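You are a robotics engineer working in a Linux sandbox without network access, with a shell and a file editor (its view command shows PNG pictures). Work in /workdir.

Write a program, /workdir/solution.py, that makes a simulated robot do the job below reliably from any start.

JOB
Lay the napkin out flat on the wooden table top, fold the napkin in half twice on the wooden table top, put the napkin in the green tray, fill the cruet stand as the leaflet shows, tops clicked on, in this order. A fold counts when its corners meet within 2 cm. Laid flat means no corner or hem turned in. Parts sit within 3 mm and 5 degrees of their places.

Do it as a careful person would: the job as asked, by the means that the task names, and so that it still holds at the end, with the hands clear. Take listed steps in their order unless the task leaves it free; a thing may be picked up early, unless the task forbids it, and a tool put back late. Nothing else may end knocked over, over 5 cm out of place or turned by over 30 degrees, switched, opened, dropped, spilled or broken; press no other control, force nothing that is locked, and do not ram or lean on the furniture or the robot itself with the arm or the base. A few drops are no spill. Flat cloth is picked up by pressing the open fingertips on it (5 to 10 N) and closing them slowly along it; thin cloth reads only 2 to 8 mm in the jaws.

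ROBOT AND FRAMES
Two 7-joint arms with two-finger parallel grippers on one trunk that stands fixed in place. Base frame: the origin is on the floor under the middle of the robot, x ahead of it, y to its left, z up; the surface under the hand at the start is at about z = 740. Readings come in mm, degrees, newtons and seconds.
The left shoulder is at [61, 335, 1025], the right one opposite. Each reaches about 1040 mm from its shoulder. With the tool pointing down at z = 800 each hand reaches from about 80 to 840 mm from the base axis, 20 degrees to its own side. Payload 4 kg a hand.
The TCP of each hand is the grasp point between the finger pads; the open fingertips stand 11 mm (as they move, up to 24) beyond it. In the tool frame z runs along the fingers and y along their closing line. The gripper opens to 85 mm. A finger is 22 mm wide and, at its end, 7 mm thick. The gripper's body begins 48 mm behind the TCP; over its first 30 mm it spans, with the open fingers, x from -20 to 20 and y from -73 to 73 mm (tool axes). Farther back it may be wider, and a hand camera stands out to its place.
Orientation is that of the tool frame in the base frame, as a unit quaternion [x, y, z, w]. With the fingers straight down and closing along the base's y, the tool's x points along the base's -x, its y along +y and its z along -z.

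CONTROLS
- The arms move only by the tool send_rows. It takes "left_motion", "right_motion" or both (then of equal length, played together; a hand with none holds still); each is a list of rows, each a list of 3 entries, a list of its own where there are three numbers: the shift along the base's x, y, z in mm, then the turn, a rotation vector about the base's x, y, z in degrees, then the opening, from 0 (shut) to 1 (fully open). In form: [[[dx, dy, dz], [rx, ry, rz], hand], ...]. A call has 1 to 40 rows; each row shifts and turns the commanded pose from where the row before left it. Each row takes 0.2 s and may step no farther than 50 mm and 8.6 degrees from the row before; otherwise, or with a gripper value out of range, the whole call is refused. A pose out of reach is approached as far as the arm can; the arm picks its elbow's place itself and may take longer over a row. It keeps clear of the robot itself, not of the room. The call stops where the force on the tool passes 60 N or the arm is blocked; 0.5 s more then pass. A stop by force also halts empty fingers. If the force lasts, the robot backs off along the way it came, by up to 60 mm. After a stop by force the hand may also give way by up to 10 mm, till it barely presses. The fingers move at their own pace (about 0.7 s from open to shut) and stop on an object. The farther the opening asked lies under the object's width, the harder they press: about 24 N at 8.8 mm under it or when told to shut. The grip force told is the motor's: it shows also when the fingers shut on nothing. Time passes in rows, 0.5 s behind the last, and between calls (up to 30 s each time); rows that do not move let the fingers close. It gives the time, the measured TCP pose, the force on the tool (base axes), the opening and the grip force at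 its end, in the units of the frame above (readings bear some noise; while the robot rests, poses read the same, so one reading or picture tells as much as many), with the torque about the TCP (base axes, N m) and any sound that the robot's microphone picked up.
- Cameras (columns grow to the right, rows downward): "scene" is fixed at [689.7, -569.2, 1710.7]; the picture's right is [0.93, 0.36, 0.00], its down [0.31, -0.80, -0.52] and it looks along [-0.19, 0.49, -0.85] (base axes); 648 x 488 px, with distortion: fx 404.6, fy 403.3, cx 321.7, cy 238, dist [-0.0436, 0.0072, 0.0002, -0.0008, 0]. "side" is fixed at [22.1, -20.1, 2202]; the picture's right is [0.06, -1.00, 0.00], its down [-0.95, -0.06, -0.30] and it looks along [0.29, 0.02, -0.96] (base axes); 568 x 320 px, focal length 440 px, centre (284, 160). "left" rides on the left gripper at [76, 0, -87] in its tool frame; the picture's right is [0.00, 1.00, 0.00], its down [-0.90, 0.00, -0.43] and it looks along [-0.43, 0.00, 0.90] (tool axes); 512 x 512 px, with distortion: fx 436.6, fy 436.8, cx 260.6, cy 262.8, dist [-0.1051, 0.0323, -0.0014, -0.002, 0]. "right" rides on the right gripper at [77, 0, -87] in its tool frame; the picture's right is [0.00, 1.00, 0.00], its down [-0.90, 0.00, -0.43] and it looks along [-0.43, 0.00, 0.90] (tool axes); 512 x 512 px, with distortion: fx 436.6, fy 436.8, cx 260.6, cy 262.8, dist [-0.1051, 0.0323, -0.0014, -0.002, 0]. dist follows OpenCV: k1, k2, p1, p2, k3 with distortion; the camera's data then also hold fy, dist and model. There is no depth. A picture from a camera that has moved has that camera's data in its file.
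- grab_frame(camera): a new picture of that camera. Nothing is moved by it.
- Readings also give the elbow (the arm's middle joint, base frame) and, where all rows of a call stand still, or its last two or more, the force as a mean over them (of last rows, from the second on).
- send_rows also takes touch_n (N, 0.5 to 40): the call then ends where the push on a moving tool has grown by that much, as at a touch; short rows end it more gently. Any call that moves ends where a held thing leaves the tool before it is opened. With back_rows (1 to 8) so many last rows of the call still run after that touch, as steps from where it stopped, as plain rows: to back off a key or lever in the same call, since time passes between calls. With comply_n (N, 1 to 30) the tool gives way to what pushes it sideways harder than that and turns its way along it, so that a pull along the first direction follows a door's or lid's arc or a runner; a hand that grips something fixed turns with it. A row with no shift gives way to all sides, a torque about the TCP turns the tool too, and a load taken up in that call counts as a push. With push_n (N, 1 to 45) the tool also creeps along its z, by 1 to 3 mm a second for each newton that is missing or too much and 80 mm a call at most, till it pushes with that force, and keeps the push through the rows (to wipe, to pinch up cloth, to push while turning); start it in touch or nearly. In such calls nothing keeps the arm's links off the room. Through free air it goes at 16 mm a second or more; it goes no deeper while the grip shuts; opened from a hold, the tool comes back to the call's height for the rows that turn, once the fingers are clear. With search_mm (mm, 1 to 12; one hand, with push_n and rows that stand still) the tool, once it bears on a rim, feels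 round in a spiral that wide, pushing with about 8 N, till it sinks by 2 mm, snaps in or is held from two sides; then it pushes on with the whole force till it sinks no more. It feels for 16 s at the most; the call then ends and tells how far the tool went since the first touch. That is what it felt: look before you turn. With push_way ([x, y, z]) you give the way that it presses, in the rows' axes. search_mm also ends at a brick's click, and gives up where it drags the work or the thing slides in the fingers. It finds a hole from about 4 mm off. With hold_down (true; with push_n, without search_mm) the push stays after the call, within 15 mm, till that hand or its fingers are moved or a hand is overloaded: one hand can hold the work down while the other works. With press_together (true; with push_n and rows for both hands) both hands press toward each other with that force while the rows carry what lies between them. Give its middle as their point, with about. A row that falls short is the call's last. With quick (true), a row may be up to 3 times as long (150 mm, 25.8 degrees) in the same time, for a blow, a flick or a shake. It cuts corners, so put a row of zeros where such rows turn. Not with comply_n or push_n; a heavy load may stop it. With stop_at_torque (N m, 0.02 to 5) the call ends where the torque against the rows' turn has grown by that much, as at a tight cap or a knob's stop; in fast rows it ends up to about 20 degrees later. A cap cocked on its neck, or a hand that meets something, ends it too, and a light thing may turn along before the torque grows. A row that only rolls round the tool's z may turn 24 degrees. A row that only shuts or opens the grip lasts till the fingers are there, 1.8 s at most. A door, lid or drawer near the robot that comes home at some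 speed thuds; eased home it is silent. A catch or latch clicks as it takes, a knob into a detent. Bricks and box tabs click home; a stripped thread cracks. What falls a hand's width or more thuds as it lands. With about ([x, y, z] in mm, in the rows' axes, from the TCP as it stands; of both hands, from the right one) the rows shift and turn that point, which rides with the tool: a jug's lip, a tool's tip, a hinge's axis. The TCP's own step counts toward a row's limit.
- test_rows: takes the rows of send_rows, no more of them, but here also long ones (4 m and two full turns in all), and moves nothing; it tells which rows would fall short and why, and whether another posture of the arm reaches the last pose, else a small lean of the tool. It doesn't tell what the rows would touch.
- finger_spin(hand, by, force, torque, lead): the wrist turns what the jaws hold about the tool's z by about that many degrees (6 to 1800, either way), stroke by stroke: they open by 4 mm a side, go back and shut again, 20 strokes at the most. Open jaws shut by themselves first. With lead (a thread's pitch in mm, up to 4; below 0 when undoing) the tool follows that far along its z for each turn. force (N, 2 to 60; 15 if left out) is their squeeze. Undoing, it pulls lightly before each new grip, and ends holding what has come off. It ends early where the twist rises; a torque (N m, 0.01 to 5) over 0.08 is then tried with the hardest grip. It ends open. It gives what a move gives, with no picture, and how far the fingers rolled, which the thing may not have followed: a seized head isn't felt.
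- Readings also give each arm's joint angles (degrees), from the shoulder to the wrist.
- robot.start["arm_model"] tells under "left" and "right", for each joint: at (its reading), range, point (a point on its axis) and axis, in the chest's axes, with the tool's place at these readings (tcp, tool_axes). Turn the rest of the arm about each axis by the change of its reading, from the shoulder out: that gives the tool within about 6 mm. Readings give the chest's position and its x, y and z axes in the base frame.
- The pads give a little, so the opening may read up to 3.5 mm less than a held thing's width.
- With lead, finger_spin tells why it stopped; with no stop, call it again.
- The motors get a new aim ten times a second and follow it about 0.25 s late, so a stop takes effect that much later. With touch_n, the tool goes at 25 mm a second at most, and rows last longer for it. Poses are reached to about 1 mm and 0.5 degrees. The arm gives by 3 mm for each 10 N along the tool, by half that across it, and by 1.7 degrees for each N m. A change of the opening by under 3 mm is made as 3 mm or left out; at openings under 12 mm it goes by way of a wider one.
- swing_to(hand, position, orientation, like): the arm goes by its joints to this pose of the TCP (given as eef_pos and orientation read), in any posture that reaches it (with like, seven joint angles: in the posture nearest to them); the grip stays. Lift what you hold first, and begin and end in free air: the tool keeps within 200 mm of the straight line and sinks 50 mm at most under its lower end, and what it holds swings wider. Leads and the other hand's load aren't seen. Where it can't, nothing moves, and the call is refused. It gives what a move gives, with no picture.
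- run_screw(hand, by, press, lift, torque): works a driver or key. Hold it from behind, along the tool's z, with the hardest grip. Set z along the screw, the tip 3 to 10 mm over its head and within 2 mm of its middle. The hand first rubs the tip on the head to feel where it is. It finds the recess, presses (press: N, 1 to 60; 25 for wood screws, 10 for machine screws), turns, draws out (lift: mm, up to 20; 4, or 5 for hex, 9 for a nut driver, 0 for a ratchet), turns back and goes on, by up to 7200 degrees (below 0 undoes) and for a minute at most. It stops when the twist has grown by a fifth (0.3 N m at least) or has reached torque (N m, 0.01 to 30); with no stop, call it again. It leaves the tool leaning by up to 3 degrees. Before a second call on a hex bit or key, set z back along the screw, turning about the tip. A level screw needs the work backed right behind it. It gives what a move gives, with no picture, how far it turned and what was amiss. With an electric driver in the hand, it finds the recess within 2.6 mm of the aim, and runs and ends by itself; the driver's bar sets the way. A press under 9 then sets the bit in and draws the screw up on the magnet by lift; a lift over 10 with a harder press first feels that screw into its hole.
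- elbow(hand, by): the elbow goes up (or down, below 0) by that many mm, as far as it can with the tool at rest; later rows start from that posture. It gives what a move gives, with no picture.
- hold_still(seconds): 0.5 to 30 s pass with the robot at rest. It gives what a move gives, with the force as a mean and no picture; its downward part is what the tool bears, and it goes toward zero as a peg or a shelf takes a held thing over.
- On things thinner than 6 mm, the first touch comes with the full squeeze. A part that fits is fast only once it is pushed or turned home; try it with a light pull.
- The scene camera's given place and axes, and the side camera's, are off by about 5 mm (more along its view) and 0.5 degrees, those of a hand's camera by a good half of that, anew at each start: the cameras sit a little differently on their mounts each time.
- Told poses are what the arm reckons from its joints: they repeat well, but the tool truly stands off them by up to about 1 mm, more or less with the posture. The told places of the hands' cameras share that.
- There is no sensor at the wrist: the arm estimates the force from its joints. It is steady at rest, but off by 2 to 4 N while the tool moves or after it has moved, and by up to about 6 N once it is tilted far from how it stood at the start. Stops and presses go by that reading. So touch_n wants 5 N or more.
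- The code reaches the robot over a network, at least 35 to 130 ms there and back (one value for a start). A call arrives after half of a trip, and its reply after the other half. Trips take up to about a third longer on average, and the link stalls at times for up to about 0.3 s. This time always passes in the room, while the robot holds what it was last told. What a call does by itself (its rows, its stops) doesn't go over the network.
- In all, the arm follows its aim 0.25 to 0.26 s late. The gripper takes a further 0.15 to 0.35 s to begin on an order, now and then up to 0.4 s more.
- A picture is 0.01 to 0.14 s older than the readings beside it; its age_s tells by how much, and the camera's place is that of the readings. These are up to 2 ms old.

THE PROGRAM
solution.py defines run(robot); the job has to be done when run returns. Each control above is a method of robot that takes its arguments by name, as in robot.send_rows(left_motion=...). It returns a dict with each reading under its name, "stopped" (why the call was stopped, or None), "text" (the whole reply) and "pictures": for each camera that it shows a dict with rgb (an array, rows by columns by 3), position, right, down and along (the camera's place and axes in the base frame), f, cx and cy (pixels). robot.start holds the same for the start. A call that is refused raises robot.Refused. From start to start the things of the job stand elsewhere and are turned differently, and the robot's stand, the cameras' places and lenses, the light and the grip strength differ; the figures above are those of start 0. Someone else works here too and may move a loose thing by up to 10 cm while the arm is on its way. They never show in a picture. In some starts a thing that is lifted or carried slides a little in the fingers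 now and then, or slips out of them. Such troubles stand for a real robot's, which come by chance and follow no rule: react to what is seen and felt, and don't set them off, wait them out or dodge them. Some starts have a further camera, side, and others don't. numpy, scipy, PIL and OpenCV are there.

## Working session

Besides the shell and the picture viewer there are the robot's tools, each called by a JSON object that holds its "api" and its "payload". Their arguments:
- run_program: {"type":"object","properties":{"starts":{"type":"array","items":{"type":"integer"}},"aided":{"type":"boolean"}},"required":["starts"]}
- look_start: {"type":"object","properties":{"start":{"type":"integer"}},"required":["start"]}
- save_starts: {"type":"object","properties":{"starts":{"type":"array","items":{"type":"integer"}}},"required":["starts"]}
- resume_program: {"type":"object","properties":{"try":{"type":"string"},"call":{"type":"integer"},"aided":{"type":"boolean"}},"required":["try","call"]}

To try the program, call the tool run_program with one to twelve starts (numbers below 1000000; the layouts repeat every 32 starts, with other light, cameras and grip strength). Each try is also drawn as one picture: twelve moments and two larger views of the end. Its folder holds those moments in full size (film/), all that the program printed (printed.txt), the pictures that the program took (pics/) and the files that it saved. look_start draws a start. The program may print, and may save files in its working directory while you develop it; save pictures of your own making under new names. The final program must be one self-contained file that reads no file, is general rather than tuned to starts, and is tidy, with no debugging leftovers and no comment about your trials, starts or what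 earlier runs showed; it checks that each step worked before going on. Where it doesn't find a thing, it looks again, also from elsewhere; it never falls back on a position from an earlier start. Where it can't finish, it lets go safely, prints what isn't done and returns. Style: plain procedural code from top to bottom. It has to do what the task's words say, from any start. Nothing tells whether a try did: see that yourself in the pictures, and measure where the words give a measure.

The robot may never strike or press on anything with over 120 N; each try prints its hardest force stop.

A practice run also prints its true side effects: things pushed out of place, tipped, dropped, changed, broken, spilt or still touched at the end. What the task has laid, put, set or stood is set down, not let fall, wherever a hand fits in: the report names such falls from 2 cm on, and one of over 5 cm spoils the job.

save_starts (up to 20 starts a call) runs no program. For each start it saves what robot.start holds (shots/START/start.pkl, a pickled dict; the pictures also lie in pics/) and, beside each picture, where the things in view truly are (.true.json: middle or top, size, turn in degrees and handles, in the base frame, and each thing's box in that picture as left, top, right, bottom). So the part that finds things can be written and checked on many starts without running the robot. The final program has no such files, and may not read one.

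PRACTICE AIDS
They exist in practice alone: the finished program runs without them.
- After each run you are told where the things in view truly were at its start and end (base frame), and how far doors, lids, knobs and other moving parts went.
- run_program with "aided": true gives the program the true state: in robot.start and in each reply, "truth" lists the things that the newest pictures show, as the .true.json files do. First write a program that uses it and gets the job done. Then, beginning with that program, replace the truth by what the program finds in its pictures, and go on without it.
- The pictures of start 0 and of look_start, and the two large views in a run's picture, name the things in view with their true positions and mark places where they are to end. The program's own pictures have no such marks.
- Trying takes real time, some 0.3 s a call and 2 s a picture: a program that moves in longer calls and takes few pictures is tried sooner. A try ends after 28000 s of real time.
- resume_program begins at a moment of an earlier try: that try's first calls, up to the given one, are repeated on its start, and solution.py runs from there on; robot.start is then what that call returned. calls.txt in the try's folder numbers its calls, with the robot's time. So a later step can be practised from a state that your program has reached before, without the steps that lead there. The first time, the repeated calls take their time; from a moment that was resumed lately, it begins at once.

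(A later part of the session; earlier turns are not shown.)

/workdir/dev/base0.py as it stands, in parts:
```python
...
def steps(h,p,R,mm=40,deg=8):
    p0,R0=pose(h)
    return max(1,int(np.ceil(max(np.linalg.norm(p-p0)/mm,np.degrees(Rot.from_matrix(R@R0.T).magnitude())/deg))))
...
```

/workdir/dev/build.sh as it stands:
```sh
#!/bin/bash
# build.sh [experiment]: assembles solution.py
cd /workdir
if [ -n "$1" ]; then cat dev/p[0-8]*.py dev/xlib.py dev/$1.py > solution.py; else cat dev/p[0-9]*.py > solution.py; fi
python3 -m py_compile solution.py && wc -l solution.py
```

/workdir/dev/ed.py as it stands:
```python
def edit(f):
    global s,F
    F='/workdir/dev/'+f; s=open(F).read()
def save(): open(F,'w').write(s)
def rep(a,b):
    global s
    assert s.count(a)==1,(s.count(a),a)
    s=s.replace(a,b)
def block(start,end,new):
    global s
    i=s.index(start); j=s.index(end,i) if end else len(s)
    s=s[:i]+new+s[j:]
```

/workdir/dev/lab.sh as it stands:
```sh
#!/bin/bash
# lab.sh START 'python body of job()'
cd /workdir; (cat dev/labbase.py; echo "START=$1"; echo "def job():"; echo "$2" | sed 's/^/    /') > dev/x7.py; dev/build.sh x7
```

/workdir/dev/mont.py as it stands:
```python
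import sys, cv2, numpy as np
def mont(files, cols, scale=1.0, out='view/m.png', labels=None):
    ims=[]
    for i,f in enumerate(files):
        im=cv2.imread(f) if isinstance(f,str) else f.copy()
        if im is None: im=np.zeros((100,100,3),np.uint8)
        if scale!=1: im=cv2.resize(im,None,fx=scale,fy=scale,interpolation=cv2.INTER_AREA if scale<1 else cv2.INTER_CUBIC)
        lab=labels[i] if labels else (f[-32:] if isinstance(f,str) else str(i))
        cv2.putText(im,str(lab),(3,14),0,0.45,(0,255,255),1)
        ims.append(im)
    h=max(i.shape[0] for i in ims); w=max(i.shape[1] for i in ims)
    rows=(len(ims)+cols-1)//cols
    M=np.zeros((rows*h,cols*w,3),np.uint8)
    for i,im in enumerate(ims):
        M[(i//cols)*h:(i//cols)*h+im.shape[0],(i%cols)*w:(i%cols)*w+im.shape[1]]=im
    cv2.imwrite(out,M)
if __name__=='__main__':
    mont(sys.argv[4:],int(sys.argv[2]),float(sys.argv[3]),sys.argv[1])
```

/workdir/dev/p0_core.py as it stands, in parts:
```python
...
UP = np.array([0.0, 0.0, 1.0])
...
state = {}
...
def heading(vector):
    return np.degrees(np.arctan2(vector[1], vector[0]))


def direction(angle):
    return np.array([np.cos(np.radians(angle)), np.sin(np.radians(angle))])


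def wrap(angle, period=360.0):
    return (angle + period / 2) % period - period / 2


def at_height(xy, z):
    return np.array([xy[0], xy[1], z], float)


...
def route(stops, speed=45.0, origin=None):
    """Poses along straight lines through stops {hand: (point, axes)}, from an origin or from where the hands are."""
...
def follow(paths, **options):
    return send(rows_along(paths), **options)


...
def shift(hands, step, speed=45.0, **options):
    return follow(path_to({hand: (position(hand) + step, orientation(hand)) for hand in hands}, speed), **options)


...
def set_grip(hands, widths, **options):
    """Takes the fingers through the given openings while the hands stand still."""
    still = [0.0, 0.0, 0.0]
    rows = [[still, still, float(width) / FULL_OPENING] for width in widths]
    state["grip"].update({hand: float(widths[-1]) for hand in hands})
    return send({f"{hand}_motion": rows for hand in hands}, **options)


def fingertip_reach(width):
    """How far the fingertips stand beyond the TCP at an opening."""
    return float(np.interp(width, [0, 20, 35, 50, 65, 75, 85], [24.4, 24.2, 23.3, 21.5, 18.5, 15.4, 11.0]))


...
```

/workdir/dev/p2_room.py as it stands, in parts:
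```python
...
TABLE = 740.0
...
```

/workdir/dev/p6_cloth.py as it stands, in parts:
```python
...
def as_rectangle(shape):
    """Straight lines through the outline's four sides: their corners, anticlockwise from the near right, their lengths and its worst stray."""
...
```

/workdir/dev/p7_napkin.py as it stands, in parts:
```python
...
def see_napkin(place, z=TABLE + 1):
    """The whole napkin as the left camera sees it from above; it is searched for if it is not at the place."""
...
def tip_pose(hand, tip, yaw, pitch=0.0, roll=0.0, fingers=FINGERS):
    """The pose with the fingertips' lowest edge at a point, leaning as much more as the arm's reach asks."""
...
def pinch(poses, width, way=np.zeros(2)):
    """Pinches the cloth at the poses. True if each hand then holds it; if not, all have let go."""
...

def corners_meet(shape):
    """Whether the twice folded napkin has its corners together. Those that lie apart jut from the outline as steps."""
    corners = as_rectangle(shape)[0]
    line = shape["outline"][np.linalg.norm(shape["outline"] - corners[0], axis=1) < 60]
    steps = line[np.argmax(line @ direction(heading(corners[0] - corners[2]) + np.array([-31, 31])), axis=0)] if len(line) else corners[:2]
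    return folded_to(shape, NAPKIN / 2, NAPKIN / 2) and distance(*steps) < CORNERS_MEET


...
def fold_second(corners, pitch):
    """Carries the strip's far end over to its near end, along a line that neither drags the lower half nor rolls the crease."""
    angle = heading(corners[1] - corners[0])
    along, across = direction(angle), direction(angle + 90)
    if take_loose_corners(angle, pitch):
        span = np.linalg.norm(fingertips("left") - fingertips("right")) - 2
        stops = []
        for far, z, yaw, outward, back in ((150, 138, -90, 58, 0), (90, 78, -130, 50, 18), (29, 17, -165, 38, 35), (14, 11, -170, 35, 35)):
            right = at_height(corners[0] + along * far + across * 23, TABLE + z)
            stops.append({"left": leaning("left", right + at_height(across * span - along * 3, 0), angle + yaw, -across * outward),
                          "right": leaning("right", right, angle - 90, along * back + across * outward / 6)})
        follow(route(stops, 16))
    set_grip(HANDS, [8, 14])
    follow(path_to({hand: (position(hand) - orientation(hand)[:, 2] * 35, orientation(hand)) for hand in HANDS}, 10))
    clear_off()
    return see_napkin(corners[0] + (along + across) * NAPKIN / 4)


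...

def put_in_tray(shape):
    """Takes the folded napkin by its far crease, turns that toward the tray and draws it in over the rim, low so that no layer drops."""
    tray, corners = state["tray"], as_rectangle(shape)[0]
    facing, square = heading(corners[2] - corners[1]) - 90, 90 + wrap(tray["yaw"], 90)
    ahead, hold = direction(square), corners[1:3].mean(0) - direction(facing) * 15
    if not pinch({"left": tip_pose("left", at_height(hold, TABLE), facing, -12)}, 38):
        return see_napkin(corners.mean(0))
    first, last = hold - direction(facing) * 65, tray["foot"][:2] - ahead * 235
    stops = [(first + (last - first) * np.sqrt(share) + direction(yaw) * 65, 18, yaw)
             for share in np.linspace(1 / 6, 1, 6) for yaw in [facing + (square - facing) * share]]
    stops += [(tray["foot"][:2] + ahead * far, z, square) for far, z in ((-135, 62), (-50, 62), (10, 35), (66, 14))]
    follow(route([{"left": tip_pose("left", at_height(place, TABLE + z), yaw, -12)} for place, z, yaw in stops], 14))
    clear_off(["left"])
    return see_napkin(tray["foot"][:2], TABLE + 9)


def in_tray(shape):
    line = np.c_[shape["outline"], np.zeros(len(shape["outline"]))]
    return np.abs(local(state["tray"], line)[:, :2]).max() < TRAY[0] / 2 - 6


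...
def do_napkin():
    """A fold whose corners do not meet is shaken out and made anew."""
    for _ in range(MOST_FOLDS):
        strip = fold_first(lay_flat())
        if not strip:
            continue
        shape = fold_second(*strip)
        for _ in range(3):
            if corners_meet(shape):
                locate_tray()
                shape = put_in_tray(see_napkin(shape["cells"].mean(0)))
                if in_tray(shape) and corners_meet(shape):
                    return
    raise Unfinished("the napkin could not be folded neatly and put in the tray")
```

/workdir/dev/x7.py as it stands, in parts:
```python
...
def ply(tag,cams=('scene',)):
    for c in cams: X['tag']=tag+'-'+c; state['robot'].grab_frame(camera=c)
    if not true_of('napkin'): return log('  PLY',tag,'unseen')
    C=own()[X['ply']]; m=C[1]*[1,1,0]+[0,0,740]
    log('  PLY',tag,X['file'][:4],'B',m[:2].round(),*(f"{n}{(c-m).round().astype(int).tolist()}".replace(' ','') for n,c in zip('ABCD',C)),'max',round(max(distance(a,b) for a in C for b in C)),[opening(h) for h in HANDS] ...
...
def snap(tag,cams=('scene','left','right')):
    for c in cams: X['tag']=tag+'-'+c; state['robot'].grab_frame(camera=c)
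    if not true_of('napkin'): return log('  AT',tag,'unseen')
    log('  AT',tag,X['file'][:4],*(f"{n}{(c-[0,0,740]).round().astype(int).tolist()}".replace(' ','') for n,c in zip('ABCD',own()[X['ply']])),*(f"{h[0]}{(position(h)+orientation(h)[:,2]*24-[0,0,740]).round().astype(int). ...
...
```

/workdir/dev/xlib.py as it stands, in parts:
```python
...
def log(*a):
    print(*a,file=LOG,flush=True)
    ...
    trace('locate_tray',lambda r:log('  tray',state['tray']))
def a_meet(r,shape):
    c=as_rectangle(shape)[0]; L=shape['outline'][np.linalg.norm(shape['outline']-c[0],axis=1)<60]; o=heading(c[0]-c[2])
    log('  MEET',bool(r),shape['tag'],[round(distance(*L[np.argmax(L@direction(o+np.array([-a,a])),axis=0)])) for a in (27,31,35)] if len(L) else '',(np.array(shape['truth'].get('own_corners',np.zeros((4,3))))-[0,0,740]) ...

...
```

{"api": "resume_program", "payload": {"try": "049_start149", "call": 126, "aided": true}}

```text
start 149: the program ran to its end; ended at 253 s after 28 calls; force stops 0; side effects: none; picture: runs/052_start149/film.png
truly, at the start (base frame, mm): napkin middle [448.0, -28.0, 754.0], its own corners [[425.0, 10.0, 741.0], [473.0, 49.0, 769.0], [588.0, -18.0, 741.0], [373.0, -118.0, 741.0]], 34% lying open; wooden table top top [685.0, -185.0, 740.0], turned -90.0 degrees; napkin tray top [458.0, 308.0, 745.0], turned -88.0 degrees; cruet stand middle [450.0, -285.0, 761.0], turned -90.0 degrees; oil cruet middle [557.0, -149.0, 794.0], turned -166.0 degrees; vinegar cruet middle [580.0, -523.0, 794.0], turned -85.0 degrees; cheese shaker middle [644.0, -231.0, 784.0], turned 170.0 degrees; chili shaker middle [562.0, -319.0, 784.0], turned 56.0 degrees; pourer middle [503.0, -527.0, 753.0], turned 74.0 degrees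; pourer middle [440.0, -530.0, 753.0], turned 68.0 degrees; shaker top middle [549.0, -422.0, 756.0], turned 5.0 degrees; shaker top middle [764.0, -344.0, 748.0], turned -21.0 degrees; white serving board middle [525.0, -325.0, 744.0], turned -90.0 degrees; green tray middle [458.0, 308.0, 751.0], turned -88.0 degrees
truly, at the end (base frame, mm): napkin middle [467.0, 315.0, 751.0], its own corners [[548.0, 241.0, 746.0], [514.0, 229.0, 746.0], [551.0, 269.0, 746.0], [543.0, 256.0, 747.0]], 25% lying open; wooden table top top [685.0, -185.0, 740.0], turned -90.0 degrees; napkin tray top [457.0, 321.0, 745.0], turned -88.0 degrees; cruet stand middle [450.0, -285.0, 761.0], turned -90.0 degrees; oil cruet middle [653.0, -319.0, 802.0], turned -166.0 degrees; vinegar cruet middle [580.0, -523.0, 794.0], turned -85.0 degrees; cheese shaker middle [638.0, -407.0, 784.0], turned 169.0 degrees; chili shaker middle [562.0, -319.0, 784.0], turned 56.0 degrees; pourer middle [503.0, -527.0, 753.0], turned 74.0 degrees; pourer middle [440.0, -530.0, 753.0], turned 68.0 degrees; shaker top middle [549.0, -422.0, 756.0], turned 5.0 degrees; shaker top middle [764.0, -344.0, 748.0], turned -21.0 degrees; white serving board middle [525.0, -325.0, 744.0], turned -90.0 degrees; green tray middle [457.0, 321.0, 751.0], turned -88.0 degrees
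  SEE n001.png 0.27 gap 8 st4 sides [158. 163. 158. 161.] z [2. 1. 4. 3.] top 754.0 mid [403.  58.]
  PLY start x002 B [338. -26.] A[2,4,3] B[0,0,4] C[3,-2,1] D[0,-4,2] max 8 [85.2, 85.2]
  pinch 58 l yaw -82 lean 3 o11.2
  AT pinched x003 A[334,-26,3] B[334,-31,4] C[335,-32,1] D[333,-34,2] l[437,62,8]o11.2 r[480,-430,285]o85.2 gap 370 c11
  AT turned x005 A[482,-3,3] B[500,1,2] C[477,-16,1] D[478,-18,2] l[464,118,31]o7.6 r[480,-430,285]o85.2 gap 517 c14
  AT rim x007 A[546,141,3] B[558,163,3] C[548,127,1] D[550,126,2] l[460,238,62]o6.4 r[480,-430,285]o85.2 gap 625 c17
  AT down x009 A[544,240,7] B[553,256,6] C[515,213,6] D[549,225,6] l[458,350,14]o7.2 r[480,-430,285]o85.2 gap 694 c20
  AT opened x010 A[543,256,7] B[551,269,6] C[514,229,6] D[548,241,6] l[456,382,11]o62.0 r[480,-430,285]o85.2 gap 724 c22
  SEE n011.png 0.25 gap 54 st10 sides [169. 151. 155. 171.] z [6. 6. 6. 7.] top 773.0 mid [463. 313.]
  PLY TRAY x012 B [551. 269.] A[-8,-13,7] B[0,0,6] C[-37,-40,6] D[-3,-28,6] max 54 [85.2, 85.2]
  MEET False 0.25 gap 54 st10 [14, 14, 28] [[548, 241, 6], [514, 229, 6], [551, 269, 6], [543, 256, 7]]
False True
DONE job t253 real 152
```

```bash
cd /workdir; R=runs/052_start149; python3 dev/mont.py view/a.png 3 0.8 $R/x003*.png $R/x005*.png $R/x007*.png $R/x009*.png $R/x010*.png $R/n011.png
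```

```text
(no output)
```

View /workdir/view/a.png

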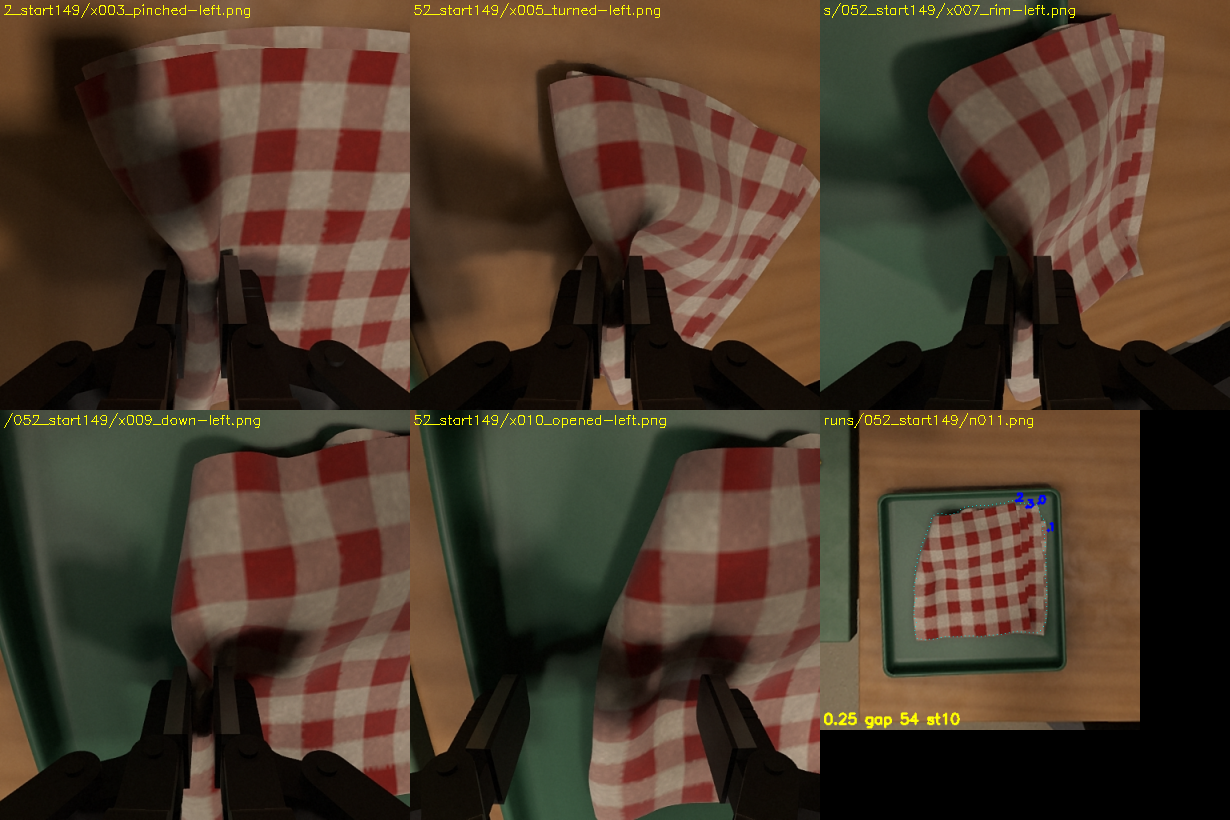

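```bash
cd /workdir; cat dev/ed.py; cat dev/p6_cloth.py
```

```text
def edit(f):
    global s,F
    F='/workdir/dev/'+f; s=open(F).read()
def save(): open(F,'w').write(s)
def rep(a,b):
    global s
    assert s.count(a)==1,(s.count(a),a)
    s=s.replace(a,b)
def block(start,end,new):
    global s
    i=s.index(start); j=s.index(end,i) if end else len(s)
    s=s[:i]+new+s[j:]


# ---------------------------------------------------------------- seeing the napkin

# The napkin's side, its stripes and the narrower stripe along each hem.
NAPKIN, STRIPE, HEM_STRIPE = 312.0, 14.65, 9.5


def napkin_shape(pictures, middle, z=TABLE + 1):
    """The napkin as seen from straight above: its outline, anticlockwise, and its cells of one mm. None if not in view."""
    red, places = plan_view(pictures, "red", middle, 360, z, 1)
    free = on_table(places)
    red = (free & (red > 0.5)).astype(np.uint8)
    checks = cv2.morphologyEx(red, cv2.MORPH_CLOSE, disc(31))
    cloth, pale = (plan_view(pictures, name, middle, 360, z, 1)[0] for name in ("cloth", "paleness"))
    cloth = (cloth > 0.5) & (pale > 0.7 * np.median(np.r_[pale[red > 0], 0]))
    rim = cv2.dilate(red, disc(31)) & cloth & (board_distance(places[..., :2]) > 1)
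    count, labels, sizes, _ = cv2.connectedComponentsWithStats(cv2.morphologyEx(checks | rim, cv2.MORPH_OPEN, disc(5)))
    if count < 2 or sizes[1:, cv2.CC_STAT_AREA].max() < 5000:
        return None
    mask = ndimage.binary_fill_holes(labels == 1 + np.argmax(sizes[1:, cv2.CC_STAT_AREA]))
    border = max(cv2.findContours(mask.astype(np.uint8), cv2.RETR_EXTERNAL, cv2.CHAIN_APPROX_NONE)[0], key=len)[:, 0]
    line = ndimage.gaussian_filter1d(places[border[:, 1], border[:, 0], :2], 1.5, axis=0, mode="wrap")
    if cv2.contourArea(line.astype(np.float32), oriented=True) < 0:
        line = line[::-1]
    return {"outline": line, "cells": places[mask][:, :2], "depth": ndimage.distance_transform_edt(mask)[mask]}


def corner_match(picture, values, sigma):
    """How well corners (x, y, heading of the first hem) match, for each colouring of the stripes at their two hems."""
    steps = np.arange(2.0, 39.0, 3.0)
    patch = np.stack(np.meshgrid(steps, steps, indexing="ij"), -1).reshape(-1, 2)
    stripes = np.floor((patch - HEM_STRIPE) / STRIPE)
    patterns = np.array([np.array([0.0, 0.4, 1.0])[((stripes + 1 + reds) % 2).sum(1).astype(int)]
                         for reds in ((0, 0), (0, 1), (1, 0), (1, 1))])
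    hems = [np.vstack([np.c_[steps, 0 * steps + side], np.c_[0 * steps + side, steps]]) for side in (2.0, -2.0)]
    frames = turn(np.outer(values[:, 2], -UP))[:, :2]
    redness, inside, outside = (
        sample(softened(picture, name, sigma / 2), project(picture, np.c_[values[:, :2], 0 * values[:, 0] + TABLE + 2][:, None] + points @ frames))
        for name, points in (("redness", patch), ("cloth", hems[0]), ("cloth", hems[1])))
    redness, patterns = (layer - layer.mean(1, keepdims=True) for layer in (redness, patterns))
    likeness = redness @ patterns.T / np.outer(np.linalg.norm(redness, axis=1) + 0.1, np.linalg.norm(patterns, axis=1))
    return likeness * np.maximum((inside - outside).mean(1, keepdims=True), 0)


def corner_near(picture, point, yaw, reach):
    """The best match for a corner of the napkin near a point: its place, its two hems, their colours and its score."""
    guesses = grid_about(point, reach, 3, yaw + np.arange(-20, 21, 5))
    values, score = best_fit(lambda values, sigma: corner_match(picture, values, sigma).max(1), guesses, [1.5, 1.5, 3])
    second_is_red, first_is_red = divmod(int(corner_match(picture, values[None], 1.0).argmax()), 2)
    return {"point": values[:2], "hems": direction(values[2] + np.array([0, 90])).T, "red": (first_is_red, second_is_red), "score": score}


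def true_corners(shape):
    """The corners of the outline, each with how well it has the stripes of the napkin's own corners."""
    line = shape["outline"]
    ahead, behind = (np.roll(line, step, axis=0) - line for step in (-22, 22))
    angle = (heading(behind.T) - heading(ahead.T)) % 360
    sharpest = np.nonzero((angle == ndimage.minimum_filter1d(angle, 31, mode="wrap")) & (angle < 135))[0]
    return [corner_near(shape["picture"], line[index], heading(ahead[index]) + angle[index] / 2 - 45, 6) for index in sharpest]


def as_rectangle(shape):
    """Straight lines through the outline's four sides: their corners, anticlockwise from the near right, their lengths and its worst stray."""
    line = shape["outline"]
    corners = cv2.boxPoints(cv2.minAreaRect(line.astype(np.float32))).astype(float)
    corners = corners[np.argsort(heading((corners - corners.mean(0)).T))]
    for _ in range(3):
        sides = []
        for first, second in zip(corners, np.roll(corners, -1, axis=0)):
            along = unit(second - first)
            share, off = (line - first) @ along / distance(first, second), (line - first) @ [-along[1], along[0]]
            near = line[(share > 0.08) & (share < 0.92) & (np.abs(off) < 40)]
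            vx, vy, x, y = cv2.fitLine(np.vstack([near, first, second]).astype(np.float32), cv2.DIST_HUBER, 2, 0.01, 0.01)[:, 0]
            sides.append([vy, -vx, vy * x - vx * y])
        corners = np.array([np.linalg.lstsq(pair[:, :2], pair[:, 2], rcond=None)[0]
                            for pair in np.stack([np.roll(sides, 1, axis=0), sides], 1)])
    stray = max(abs(cv2.pointPolygonTest(corners.astype(np.float32), point.tolist(), True)) for point in line[::3])
    gaps = np.linalg.norm(line[:, None] - corners, axis=2).min(0)
    return corners, np.linalg.norm(np.roll(corners, -1, axis=0) - corners, axis=1), max(stray, gaps.max() - 3)


def open_share(shape):
    return len(shape["cells"]) / NAPKIN ** 2


def nothing_turned_in(shape):
    """Whether the spread napkin shows its own corners and hems. Opposite hems differ in colour; one turned in shows the wrong one."""
    rough = as_rectangle(shape)[0]
    corners = [corner_near(shape["picture"], point, heading(after - point), 9) for point, after in zip(rough, np.roll(rough, -1, axis=0))]
    points, reds = (np.array([corner[key] for corner in corners]) for key in ("point", "red"))
    colours_fit = all(reds[:, 0] == np.roll(reds[:, 1], -1)) and all(reds[:, 0] != np.roll(reds[:, 0], 2))
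    dent = max(cv2.pointPolygonTest(points.astype(np.float32), point.tolist(), True) for point in shape["outline"][::3])
    shortest = np.linalg.norm(points - np.roll(points, 1, axis=0), axis=1).min()
    return colours_fit and min(corner["score"] for corner in corners) > 0.22 and dent < 11 and shortest > NAPKIN - 16


def hem_middle(picture, first, second):
    """The napkin's own middle on the side from one corner to the next: the nearest place where its stripes change."""
    along, middle = unit(second - first), (first + second) / 2
    offsets, depths = np.arange(-2 * STRIPE, 2 * STRIPE, 0.5), np.arange(3, 3 + 2 * STRIPE)
    places = at_height(middle, TABLE + 1) + offsets[:, None, None] * at_height(along, 0) + depths[:, None] * np.cross(UP, at_height(along, 0))
    profile = sample(softened(picture, "redness", 0.5), project(picture, places)).mean(1)
    reddest = np.angle((profile - profile.mean()) @ np.exp(1j * np.pi * offsets / STRIPE)) * STRIPE / np.pi
    return middle + along * wrap(reddest + STRIPE / 2, STRIPE)
```

```bash
cd /workdir; python3 - <<'EOF'
exec(open('dev/ed.py').read())
edit('p7_napkin.py')
block('def put_in_tray','def in_tray','''def put_in_tray(shape):
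    """Takes the folded napkin by its closed corner, where all layers hang together, and draws it in along the tray's diagonal.

    Its loose corners trail on the table and over the rim all the way, which keeps them together.
    """
    corners, middle, square = as_rectangle(shape)[0], state["tray"]["foot"][:2], wrap(state["tray"]["yaw"], 90)
    facing = heading(corners[2] - corners[0])
    hold = corners[2] - direction(facing) * 27
    if not pinch({"left": tip_pose("left", at_height(hold, TABLE), facing - 180, fingers=fingertip_reach(56))}, 56):
        return see_napkin(corners.mean(0))
    end = middle + direction(square + 135) * 84
    stops = [(hold + direction(facing) * 10, 45, facing)]
    stops += [(end - direction(square + 148) * back, z, square + yaw) for back, z, yaw in ((270, 52, 36), (120, 52, 97), (0, 14, 130))]
    follow(route([{"left": tip_pose("left", at_height(place, TABLE + z), yaw - 180)} for place, z, yaw in stops], 14))
    set_grip(["left"], [0, 0, 0, 0, 13, 25, 37, 50, 62, 62, 62], push_n=4)
    shift(["left"], UP * 80, 25)
    return see_napkin(middle, TABLE + 9)


''')
rep('''def corners_meet(shape):
    """Whether the twice folded napkin has its corners together. Those that lie apart jut from the outline as steps."""
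    corners = as_rectangle(shape)[0]
''','''def corners_meet(shape, loose=0):
    """Whether the twice folded napkin has its corners together. Those that lie apart jut from the outline as steps."""
    corners = np.roll(as_rectangle(shape)[0], -loose, axis=0)
''')
rep("if in_tray(shape) and corners_meet(shape):","if in_tray(shape) and corners_meet(shape, 1):")
rep("across * 23","across * 19")
save()
edit('xlib.py')
rep("""def a_meet(r,shape):
    c=as_rectangle(shape)[0];""","""def a_meet(r,shape,loose=0):
    c=np.roll(as_rectangle(shape)[0],-loose,axis=0);""")
save()
EOF
dev/lab.sh 149 '
s=see_napkin(np.array([403.,59])); ply("start")
hook("pinch",lambda w,*a: w=="post" and snap("pinched",("left",)))
hook("set_grip",lambda w,h,ws,*a: len(ws)==11 and snap(w,("left",)))
s=put_in_tray(s); ply("TRAY"); log(corners_meet(s,1),in_tray(s))
'
```

```text
2149 solution.py
```

{"api": "resume_program", "payload": {"try": "049_start149", "call": 126, "aided": true}}

```text
start 149: the program ran to its end; ended at 262 s after 21 calls; force stops 0; side effects: none; picture: runs/053_start149/film.png
truly, at the start (base frame, mm): napkin middle [448.0, -28.0, 754.0], its own corners [[425.0, 10.0, 741.0], [473.0, 49.0, 769.0], [588.0, -18.0, 741.0], [373.0, -118.0, 741.0]], 34% lying open; wooden table top top [685.0, -185.0, 740.0], turned -90.0 degrees; napkin tray top [458.0, 308.0, 745.0], turned -88.0 degrees; cruet stand middle [450.0, -285.0, 761.0], turned -90.0 degrees; oil cruet middle [557.0, -149.0, 794.0], turned -166.0 degrees; vinegar cruet middle [580.0, -523.0, 794.0], turned -85.0 degrees; cheese shaker middle [644.0, -231.0, 784.0], turned 170.0 degrees; chili shaker middle [562.0, -319.0, 784.0], turned 56.0 degrees; pourer middle [503.0,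 -527.0, 753.0], turned 74.0 degrees; pourer middle [440.0, -530.0, 753.0], turned 68.0 degrees; shaker top middle [549.0, -422.0, 756.0], turned 5.0 degrees; shaker top middle [764.0, -344.0, 748.0], turned -21.0 degrees; white serving board middle [525.0, -325.0, 744.0], turned -90.0 degrees; green tray middle [458.0, 308.0, 751.0], turned -88.0 degrees
truly, at the end (base frame, mm): napkin middle [463.0, 312.0, 754.0], its own corners [[531.0, 230.0, 747.0], [531.0, 233.0, 746.0], [518.0, 229.0, 747.0], [513.0, 229.0, 747.0]], 20% lying open; wooden table top top [685.0, -185.0, 740.0], turned -90.0 degrees; napkin tray top [458.0, 308.0, 745.0], turned -88.0 degrees; cruet stand middle [450.0, -285.0, 761.0], turned -90.0 degrees; oil cruet middle [653.0, -319.0, 802.0], turned -166.0 degrees; vinegar cruet middle [580.0, -523.0, 794.0], turned -85.0 degrees; cheese shaker middle [638.0, -407.0, 784.0], turned 169.0 degrees; chili shaker middle [562.0, -319.0, 784.0], turned 56.0 degrees; pourer middle [503.0, -527.0, 753.0], turned 74.0 degrees; pourer middle [440.0, -530.0, 753.0], turned 68.0 degrees; shaker top middle [549.0, -422.0, 756.0], turned 5.0 degrees; shaker top middle [764.0, -344.0, 748.0], turned -21.0 degrees; white serving board middle [525.0, -325.0, 744.0], turned -90.0 degrees; green tray middle [458.0, 308.0, 751.0], turned -88.0 degrees
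  SEE n001.png 0.27 gap 8 st3 sides [159. 162. 158. 161.] z [2. 1. 4. 3.] top 754.0 mid [404.  58.]
  PLY start x002 B [338. -26.] A[2,4,3] B[0,0,4] C[3,-2,1] D[0,-4,2] max 8 [85.2, 85.2]
put_in_tray {} c4 t225
  pinch 56 l yaw -127 lean 0 o4.0
  AT pinched x003 A[344,-14,3] B[343,-17,4] C[344,-23,1] D[342,-23,2] l[455,127,9]o4.0 r[480,-430,285]o85.2 gap 440 c11
  AT pre x004 A[513,230,7] B[518,230,7] C[531,234,6] D[532,231,7] l[397,365,14]o3.6 r[480,-430,285]o85.2 gap 673 c13
  AT post x005 A[513,229,7] B[518,229,7] C[531,233,6] D[531,230,7] l[397,366,0]o62.0 r[480,-430,285]o85.2 gap 675 c15
  SEE n006.png 0.2 gap 18 st15 sides [108. 168. 155. 156.] z [7. 6. 7. 7.] top 779.0 mid [466. 309.]
  PLY TRAY x007 B [518. 229.] A[-5,0,7] B[0,0,7] C[13,4,6] D[13,1,7] max 18 [84.8, 85.2]
  MEET False 0.2 gap 18 st15 [8, 10, 18] [[531, 230, 7], [531, 233, 6], [518, 229, 7], [513, 229, 7]]
False True
DONE job t261 real 197
```

```bash
cd /workdir; R=runs/053_start149; python3 dev/mont.py view/a.png 4 0.75 $R/x003*.png $R/x004*.png $R/x005*.png $R/n006.png
```

```text
(no output)
```

View /workdir/view/a.png

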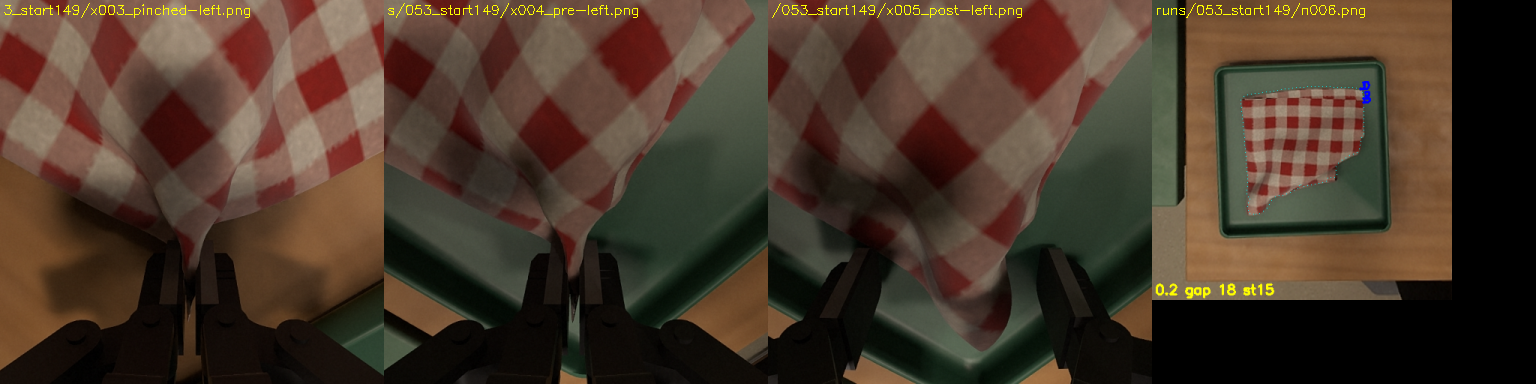

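```bash
cd /workdir; cat > dev/jc.txt <<'EOF'
s=see_napkin(np.array([403.,59])); ply("start"); c=as_rectangle(s)[0]; f=heading(c[2]-c[0]); F=direction(f)
pinch({"left":tip_pose("left",at_height(c[2]-F*(INNER-W/2),TABLE+2),f-90,0,-ROLL,fingers=fingertip_reach(W)+.7)},W,-F); snap("pinched",("left",))
T=state["tray"]["foot"][:2]; a=state["tray"]["yaw"]+135; A=direction(a); end=T+A*(116-INNER); B=direction(a+5)
def go(stops,tag): follow(route([{"left":tip_pose("left",at_height(p,TABLE+z),y-90,0,-r)} for p,z,y,r in stops],14)); snap(tag,("scene","left"))
go([(c[2]-F*(INNER+5),60,f,15),(c[2]-F*(INNER+10),110,f,20)],"lifted")
go([(end-B*300,110,f-15,20),(end-B*200,110,a-45,20)],"turned")
go([(end-B*100,105,a-15,20),(end-B*45,85,a-8,20)],"rim")
go([(end-B*18,50,a-5,20),(end,16,a-3,20)],"down")
set_grip(["left"],[13,25,37,37]); snap("opened",("left",))
shift(["left"],UP*80,25); s=see_napkin(T,TABLE+9); ply("TRAY"); log(corners_meet(s,1),in_tray(s))
EOF
dev/lab.sh 149 "INNER,W,ROLL=50,60,3
$(cat dev/jc.txt)"
```

```text
2154 solution.py
```

{"api": "resume_program", "payload": {"try": "049_start149", "call": 126, "aided": true}}

```text
start 149: the program ran to its end; ended at 257 s after 31 calls; force stops 0; side effects: none; picture: runs/054_start149/film.png
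truly, at the start (base frame, mm): napkin middle [448.0, -28.0, 754.0], its own corners [[425.0, 10.0, 741.0], [473.0, 49.0, 769.0], [588.0, -18.0, 741.0], [373.0, -118.0, 741.0]], 34% lying open; wooden table top top [685.0, -185.0, 740.0], turned -90.0 degrees; napkin tray top [458.0, 308.0, 745.0], turned -88.0 degrees; cruet stand middle [450.0, -285.0, 761.0], turned -90.0 degrees; oil cruet middle [557.0, -149.0, 794.0], turned -166.0 degrees; vinegar cruet middle [580.0, -523.0, 794.0], turned -85.0 degrees; cheese shaker middle [644.0, -231.0, 784.0], turned 170.0 degrees; chili shaker middle [562.0, -319.0, 784.0], turned 56.0 degrees; pourer middle [503.0, -527.0, 753.0], turned 74.0 degrees; pourer middle [440.0, -530.0, 753.0], turned 68.0 degrees; shaker top middle [549.0, -422.0, 756.0], turned 5.0 degrees; shaker top middle [764.0, -344.0, 748.0], turned -21.0 degrees; white serving board middle [525.0, -325.0, 744.0], turned -90.0 degrees; green tray middle [458.0, 308.0, 751.0], turned -88.0 degrees
truly, at the end (base frame, mm): napkin middle [482.0, 316.0, 753.0], its own corners [[573.0, 277.0, 779.0], [577.0, 281.0, 781.0], [556.0, 278.0, 759.0], [559.0, 279.0, 760.0]], 23% lying open; wooden table top top [685.0, -185.0, 740.0], turned -90.0 degrees; napkin tray top [458.0, 308.0, 745.0], turned -88.0 degrees; cruet stand middle [450.0, -285.0, 761.0], turned -90.0 degrees; oil cruet middle [653.0, -319.0, 802.0], turned -166.0 degrees; vinegar cruet middle [580.0, -523.0, 794.0], turned -85.0 degrees; cheese shaker middle [638.0, -407.0, 784.0], turned 169.0 degrees; chili shaker middle [562.0, -319.0, 784.0], turned 56.0 degrees; pourer middle [503.0, -527.0, 753.0], turned 74.0 degrees; pourer middle [440.0, -530.0, 753.0], turned 68.0 degrees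; shaker top middle [549.0, -422.0, 756.0], turned 5.0 degrees; shaker top middle [764.0, -344.0, 748.0], turned -21.0 degrees; white serving board middle [525.0, -325.0, 744.0], turned -90.0 degrees; green tray middle [458.0, 308.0, 751.0], turned -88.0 degrees
  SEE n001.png 0.27 gap 8 st4 sides [158. 163. 158. 161.] z [2. 1. 4. 3.] top 754.0 mid [403.  58.]
  PLY start x002 B [338. -26.] A[2,4,3] B[0,0,4] C[3,-2,1] D[0,-4,2] max 8 [85.2, 85.2]
  pinch 60 l yaw -37 lean 3 o2.8
  AT pinched x003 A[337,-20,3] B[335,-24,4] C[338,-26,1] D[335,-28,2] l[441,108,10]o2.8 r[480,-430,285]o85.2 gap 435 c11
  AT lifted x005 A[370,22,3] B[368,18,4] C[368,10,1] D[365,9,2] l[435,100,110]o2.8 r[480,-430,285]o85.2 gap 447 c14
  AT turned x007 A[665,169,3] B[663,168,3] C[679,155,1] D[680,153,2] l[566,231,110]o2.8 r[480,-430,285]o85.2 gap 601 c17
  AT rim x009 A[570,265,29] B[566,264,28] C[600,263,16] D[596,260,24] l[446,324,86]o2.8 r[480,-430,285]o85.2 gap 694 c20
  AT down x011 A[559,279,20] B[555,278,18] C[579,281,40] D[574,276,38] l[410,353,16]o2.8 r[480,-430,285]o85.2 gap 744 c23
  AT opened x012 A[559,279,20] B[556,278,19] C[577,281,41] D[573,277,39] l[409,353,15]o36.9 r[480,-430,285]o85.2 gap 744 c25
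  SEE n013.png 0.23 gap 21 st22 sides [164. 108. 183. 168.] z [39. 41. 19. 20.] top 781.0 mid [479. 311.]
  PLY TRAY x014 B [556. 278.] A[3,1,20] B[0,0,19] C[21,3,41] D[17,-1,39] max 21 [85.2, 85.2]
  MEET False 0.23 gap 21 st22 [26, 27, 29] [[573, 277, 39], [577, 281, 41], [556, 278, 19], [559, 279, 20]]
False False
DONE job t256 real 192
```

```bash
cd /workdir; R=runs/054_start149; python3 dev/mont.py view/a.png 4 0.75 $R/x003*.png $R/x005*.png $R/x007*.png $R/x009*.png $R/x008*.png $R/x011*.png $R/x012*.png $R/n013.png
```

```text
(no output)
```

View /workdir/view/a.png

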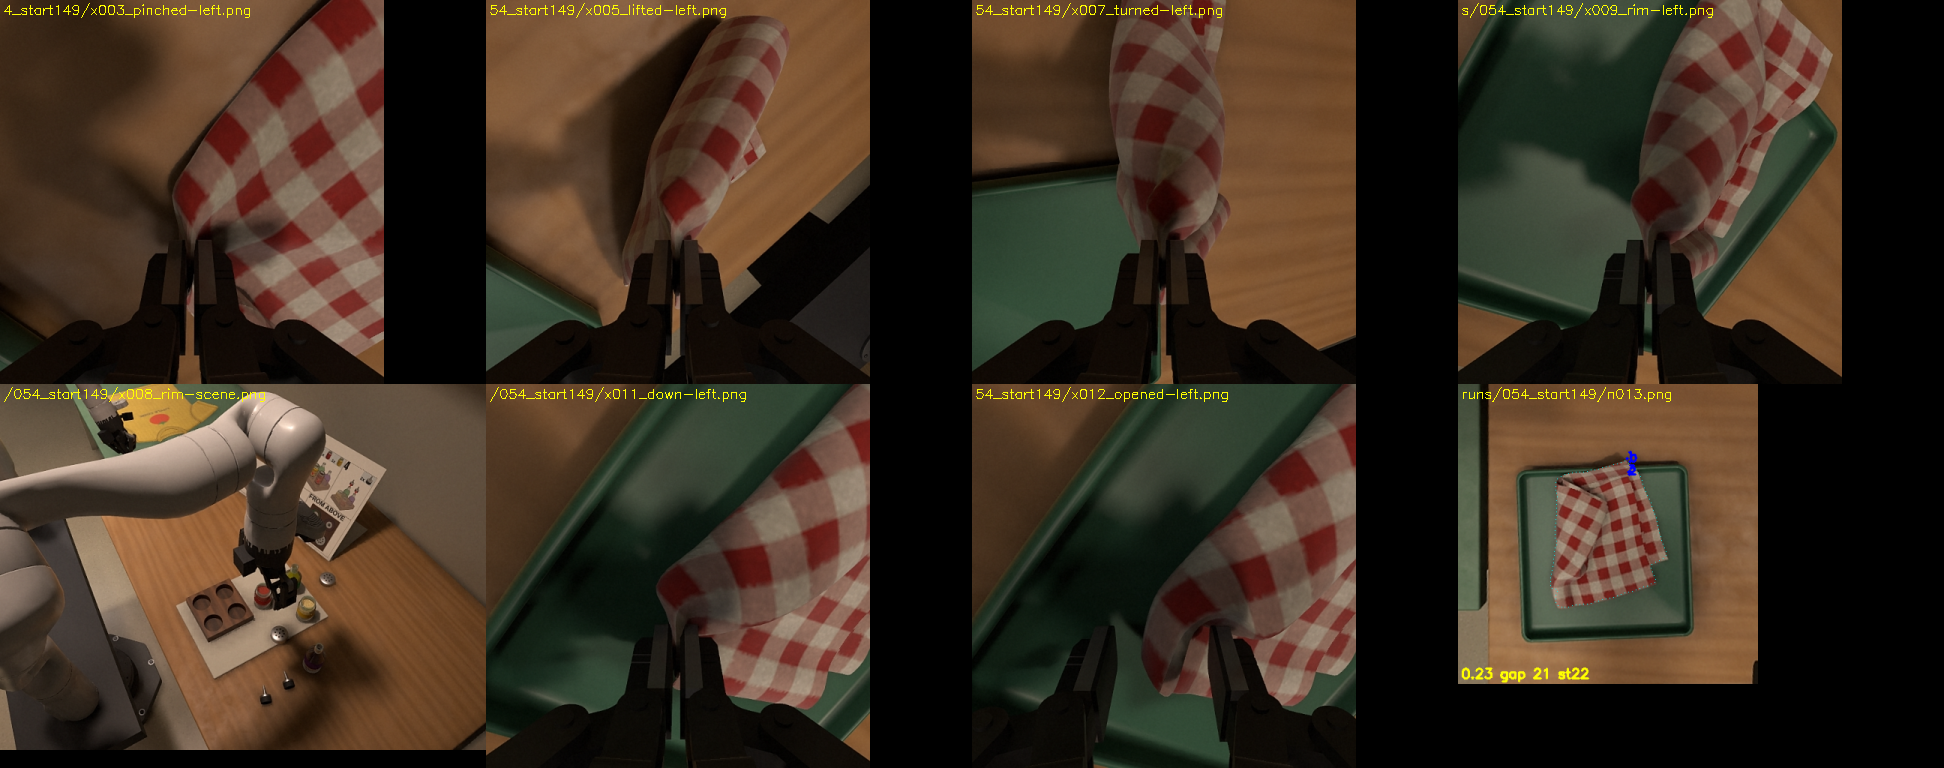

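```bash
cd /workdir; for d in runs/03[178]_*; do if grep -q put_in_tray $d/log.txt; then echo == $d; grep -v '^    ' $d/log.txt | grep -B6 -A7 put_in_tray | grep -E "SEE|pinch|laid|MEET|put_in" | cut -c1-190; fi; done; ls runs/031*; grep -v '^    ' runs/031*/log.txt | cut -c1-200 | tail
```

```text
== runs/031_start66
  laid [317. -41.] [587. -41.] span 134 l o3.6 err 3 r o2.8 err 2
  PEEK laid x007 [[447, -124, 1], [473, -130, 2], [491, -139, 1], [492, -133, 7]] top 771.0 [3.6, 2.8]
  SEE n008.png 0.26 gap 48 st12 sides [177. 156. 153. 160.] z [1. 2. 1. 7.] top 769.0 mid [525. -50.]
put_in_tray  c32 t360
  pinch True 58 l yaw 99 lean 25 o3.6 r yaw 99 lean 20 o2.8
  PEEK pinch x009 [[423, -106, 1], [449, -119, 4], [463, -132, 1], [463, -125, 10]] top 779.0 [3.6, 2.8]
  laid [206. 219.] [401. 219.] span 112 l o3.6 err 1 r o2.8 err 2
  PEEK laid x011 [[256, 183, 6], [280, 164, 9], [291, 150, 6], [289, 154, 17]] top 785.0 [3.6, 2.8]
  SEE n012.png 0.27 gap 48 st25 sides [181. 167. 138. 176.] z [ 6.  9.  6. 17.] top 769.0 mid [349. 228.]
== runs/037_start112
  SEE n036.png 0.26 gap 29 st4 sides [159. 153. 159. 155.] z [6. 1. 1. 1.] top 760.0 mid [545.  35.]
  MEET True 0.26 gap 29 st4 [2, 2, 2] [[470, -40, 6], [492, -23, 1], [472, -40, 1], [468, -40, 1]]
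  SEE n038.png 0.26 gap 29 st3 sides [159. 154. 158. 155.] z [6. 1. 1. 1.] top 760.0 mid [544.  34.]
put_in_tray {} c347 t574
  pinch 58 l yaw 90 lean 20 o2.4 r yaw 90 lean 20 o12.4
== runs/038_start134
  SEE n024.png 0.29 gaps 8,21 st24 sides [170. 151. 168. 180.] z [1. 1. 1. 2.] top 766.0 mid [540.  25.]
  MEET False 0.29 gaps 8,21 st24 [64, 65, 66] [[463, -51, 1], [429, 14, 1], [431, 35, 1], [469, -57, 2]]
  SEE n027.png 0.29 gaps 8,21 st23 sides [173. 152. 167. 179.] z [1. 1. 1. 2.] top 766.0 mid [539.  25.]
put_in_tray {} c162 t240
  pinch 58 l yaw 88 lean 10 o3.6 r yaw -92 lean 10 o2.0
  laid [255. 229.] [441. 264.] span 108 l o3.6 err 1 r o2.0 err 1
  SEE n028.png 0.31 gaps 16,27 st72 sides [234. 157. 158. 209.] z [ 6. 20. 23. 10.] top 787.0 mid [367. 276.]
  MEET False 0.31 gaps 16,27 st72  [[318, 193, 6], [263, 284, 20], [269, 258, 23], [320, 177, 10]]
== runs/038_start136
  SEE n023.png 0.25 gap 24 st6 sides [158. 154. 160. 163.] z [2. 2. 1. 1.] top 762.0 mid [570.  56.]
  MEET False 0.25 gap 24 st6 [26, 26, 26] [[493, -23, 2], [489, -21, 2], [491, -26, 1], [510, -32, 1]]
  SEE n026.png 0.25 gap 24 st5 sides [158. 154. 160. 163.] z [2. 2. 1. 1.] top 762.0 mid [570.  56.]
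put_in_tray {} c162 t251
  pinch 58 l yaw 90 lean 20 o2.4 r yaw 90 lean 20 o4.1
  laid [308. 282.] [496. 265.] span 110 l o2.4 err 1 r o4.1 err 0
  SEE n027.png 0.28 gap 27 st13 sides [171. 158. 158. 175.] z [6. 9. 7. 6.] top 765.0 mid [436. 263.]
  MEET False 0.28 gap 27 st13 [32, 32, 36] [[365, 181, 6], [347, 201, 9], [348, 196, 7], [358, 193, 6]]
== runs/038_start138
  SEE n027.png 0.25 gap 16 st4 sides [158. 155. 157. 157.] z [2. 1. 1. 1.] top 757.0 mid [517.  19.]
  MEET True 0.25 gap 16 st4 [4, 4, 15] [[442, -57, 2], [442, -60, 1], [445, -57, 1], [458, -59, 1]]
  SEE n030.png 0.25 gap 16 st3 sides [159. 155. 157. 157.] z [2. 1. 1. 1.] top 757.0 mid [518.  19.]
put_in_tray {} c214 t324
  pinch 58 l yaw 92 lean 25 o4.0 r yaw 92 lean 14 o4.0
  laid [195. 254.] [382. 280.] span 111 l o4.0 err 1 r o4.0 err 2
  SEE n031.png 0.27 gap 32 st7 sides [157. 156. 159. 170.] z [6. 6. 6. 5.] top 762.0 mid [329. 265.]
  MEET False 0.27 gap 32 st7 [10, 12, 12] [[278, 171, 6], [272, 173, 6], [273, 175, 6], [285, 202, 5]]
== runs/038_start149
  SEE n023.png 0.28 gaps 7,29 st30 sides [180. 157. 155. 172.] z [1. 1. 1. 1.] top 768.0 mid [564.  80.]
  MEET False 0.28 gaps 7,29 st30 [58, 59, 59] [[498, 1, 1], [465, 46, 1], [468, 40, 1], [523, -14, 1]]
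  SEE n026.png 0.28 gaps 7,29 st30 sides [181. 155. 155. 171.] z [1. 1. 1. 1.] top 768.0 mid [564.  80.]
put_in_tray {} c156 t241
  pinch 58 l yaw 86 lean 20 o4.0 r yaw 86 lean 20 o2.0
  laid [321. 305.] [510. 312.] span 111 l o4.0 err 1 r o2.0 err 2
  SEE n027.png 0.29 gaps 1,24 st67 sides [221. 158. 152. 194.] z [ 6. 27. 24.  6.] top 770.0 mid [442. 307.]
  MEET False 0.29 gaps 1,24 st67  [[405, 213, 6], [352, 272, 27], [353, 273, 24], [429, 216, 6]]
== runs/038_start152
  SEE n028.png 0.25  st49 sides [153. 136. 162. 205.] z [1. 1. 9. 8.] top 773.0 mid [ 624. -125.]
  MEET False 0.25  st49 [78, 78, 79] [[543, -142, 1], [559, -18, 1], [564, -109, 9], [603, -220, 8]]
  SEE n031.png 0.25  st47 sides [150. 138. 164. 204.] z [1. 1. 9. 8.] top 773.0 mid [ 623. -125.]
put_in_tray {} c218 t352
  pinch 58 l yaw 86 lean 8 o4.4 r yaw -94 lean 25 o2.1
  laid [338. 191.] [527. 190.] span 94 l o4.4 err 0 r o2.1 err 1
  SEE n032.png 0.24  st29 sides [160. 173. 169. 162.] z [7. 7. 9. 6.] top 779.0 mid [484. 201.]
  MEET False 0.24  st29 [6, 9, 76] [[419, 153, 7], [412, 294, 7], [418, 208, 9], [537, 99, 6]]
calls.txt
film
film.png
joints.txt
log.txt
n001.png
n008.png
n012.png
pics
printed.txt
solution.py
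x001_see_napkin.json
x001_see_napkin.png
x002_p1-left.json
x002_p1-left.png
x003_tent-left.json
x003_tent-left.png
x004_over-right.json
x004_over-right.png
x005_p2-right.json
x005_p2-right.png
x006_hang-right.json
x006_hang-right.png
x007_laid-right.json
x007_laid-right.png
x008_see_napkin.json
x008_see_napkin.png
x009_pinch-right.json
x009_pinch-right.png
x010_hang-right.json
x010_hang-right.png
x011_laid-right.json
x011_laid-right.png
x012_see_napkin.json
x012_see_napkin.png
put_in_tray  c32 t360
  pinch True 58 l yaw 99 lean 25 o3.6 r yaw 99 lean 20 o2.8
  PEEK pinch x009 [[423, -106, 1], [449, -119, 4], [463, -132, 1], [463, -125, 10]] top 779.0 [3.6, 2.8]
  PEEK hang x010 [[201, 193, 69], [196, 175, 95], [223, 152, 89], [208, 158, 91]] top 984.0 [3.6, 2.8]
  laid [206. 219.] [401. 219.] span 112 l o3.6 err 1 r o2.8 err 2
  PEEK laid x011 [[256, 183, 6], [280, 164, 9], [291, 150, 6], [289, 154, 17]] top 785.0 [3.6, 2.8]
  SEE n012.png 0.27 gap 48 st25 sides [181. 167. 138. 176.] z [ 6.  9.  6. 17.] top 769.0 mid [349. 228.]
tray True
  own [[254, 183, 6], [279, 164, 9], [289, 150, 6], [287, 153, 17]]
DONE job t398 real 425
```

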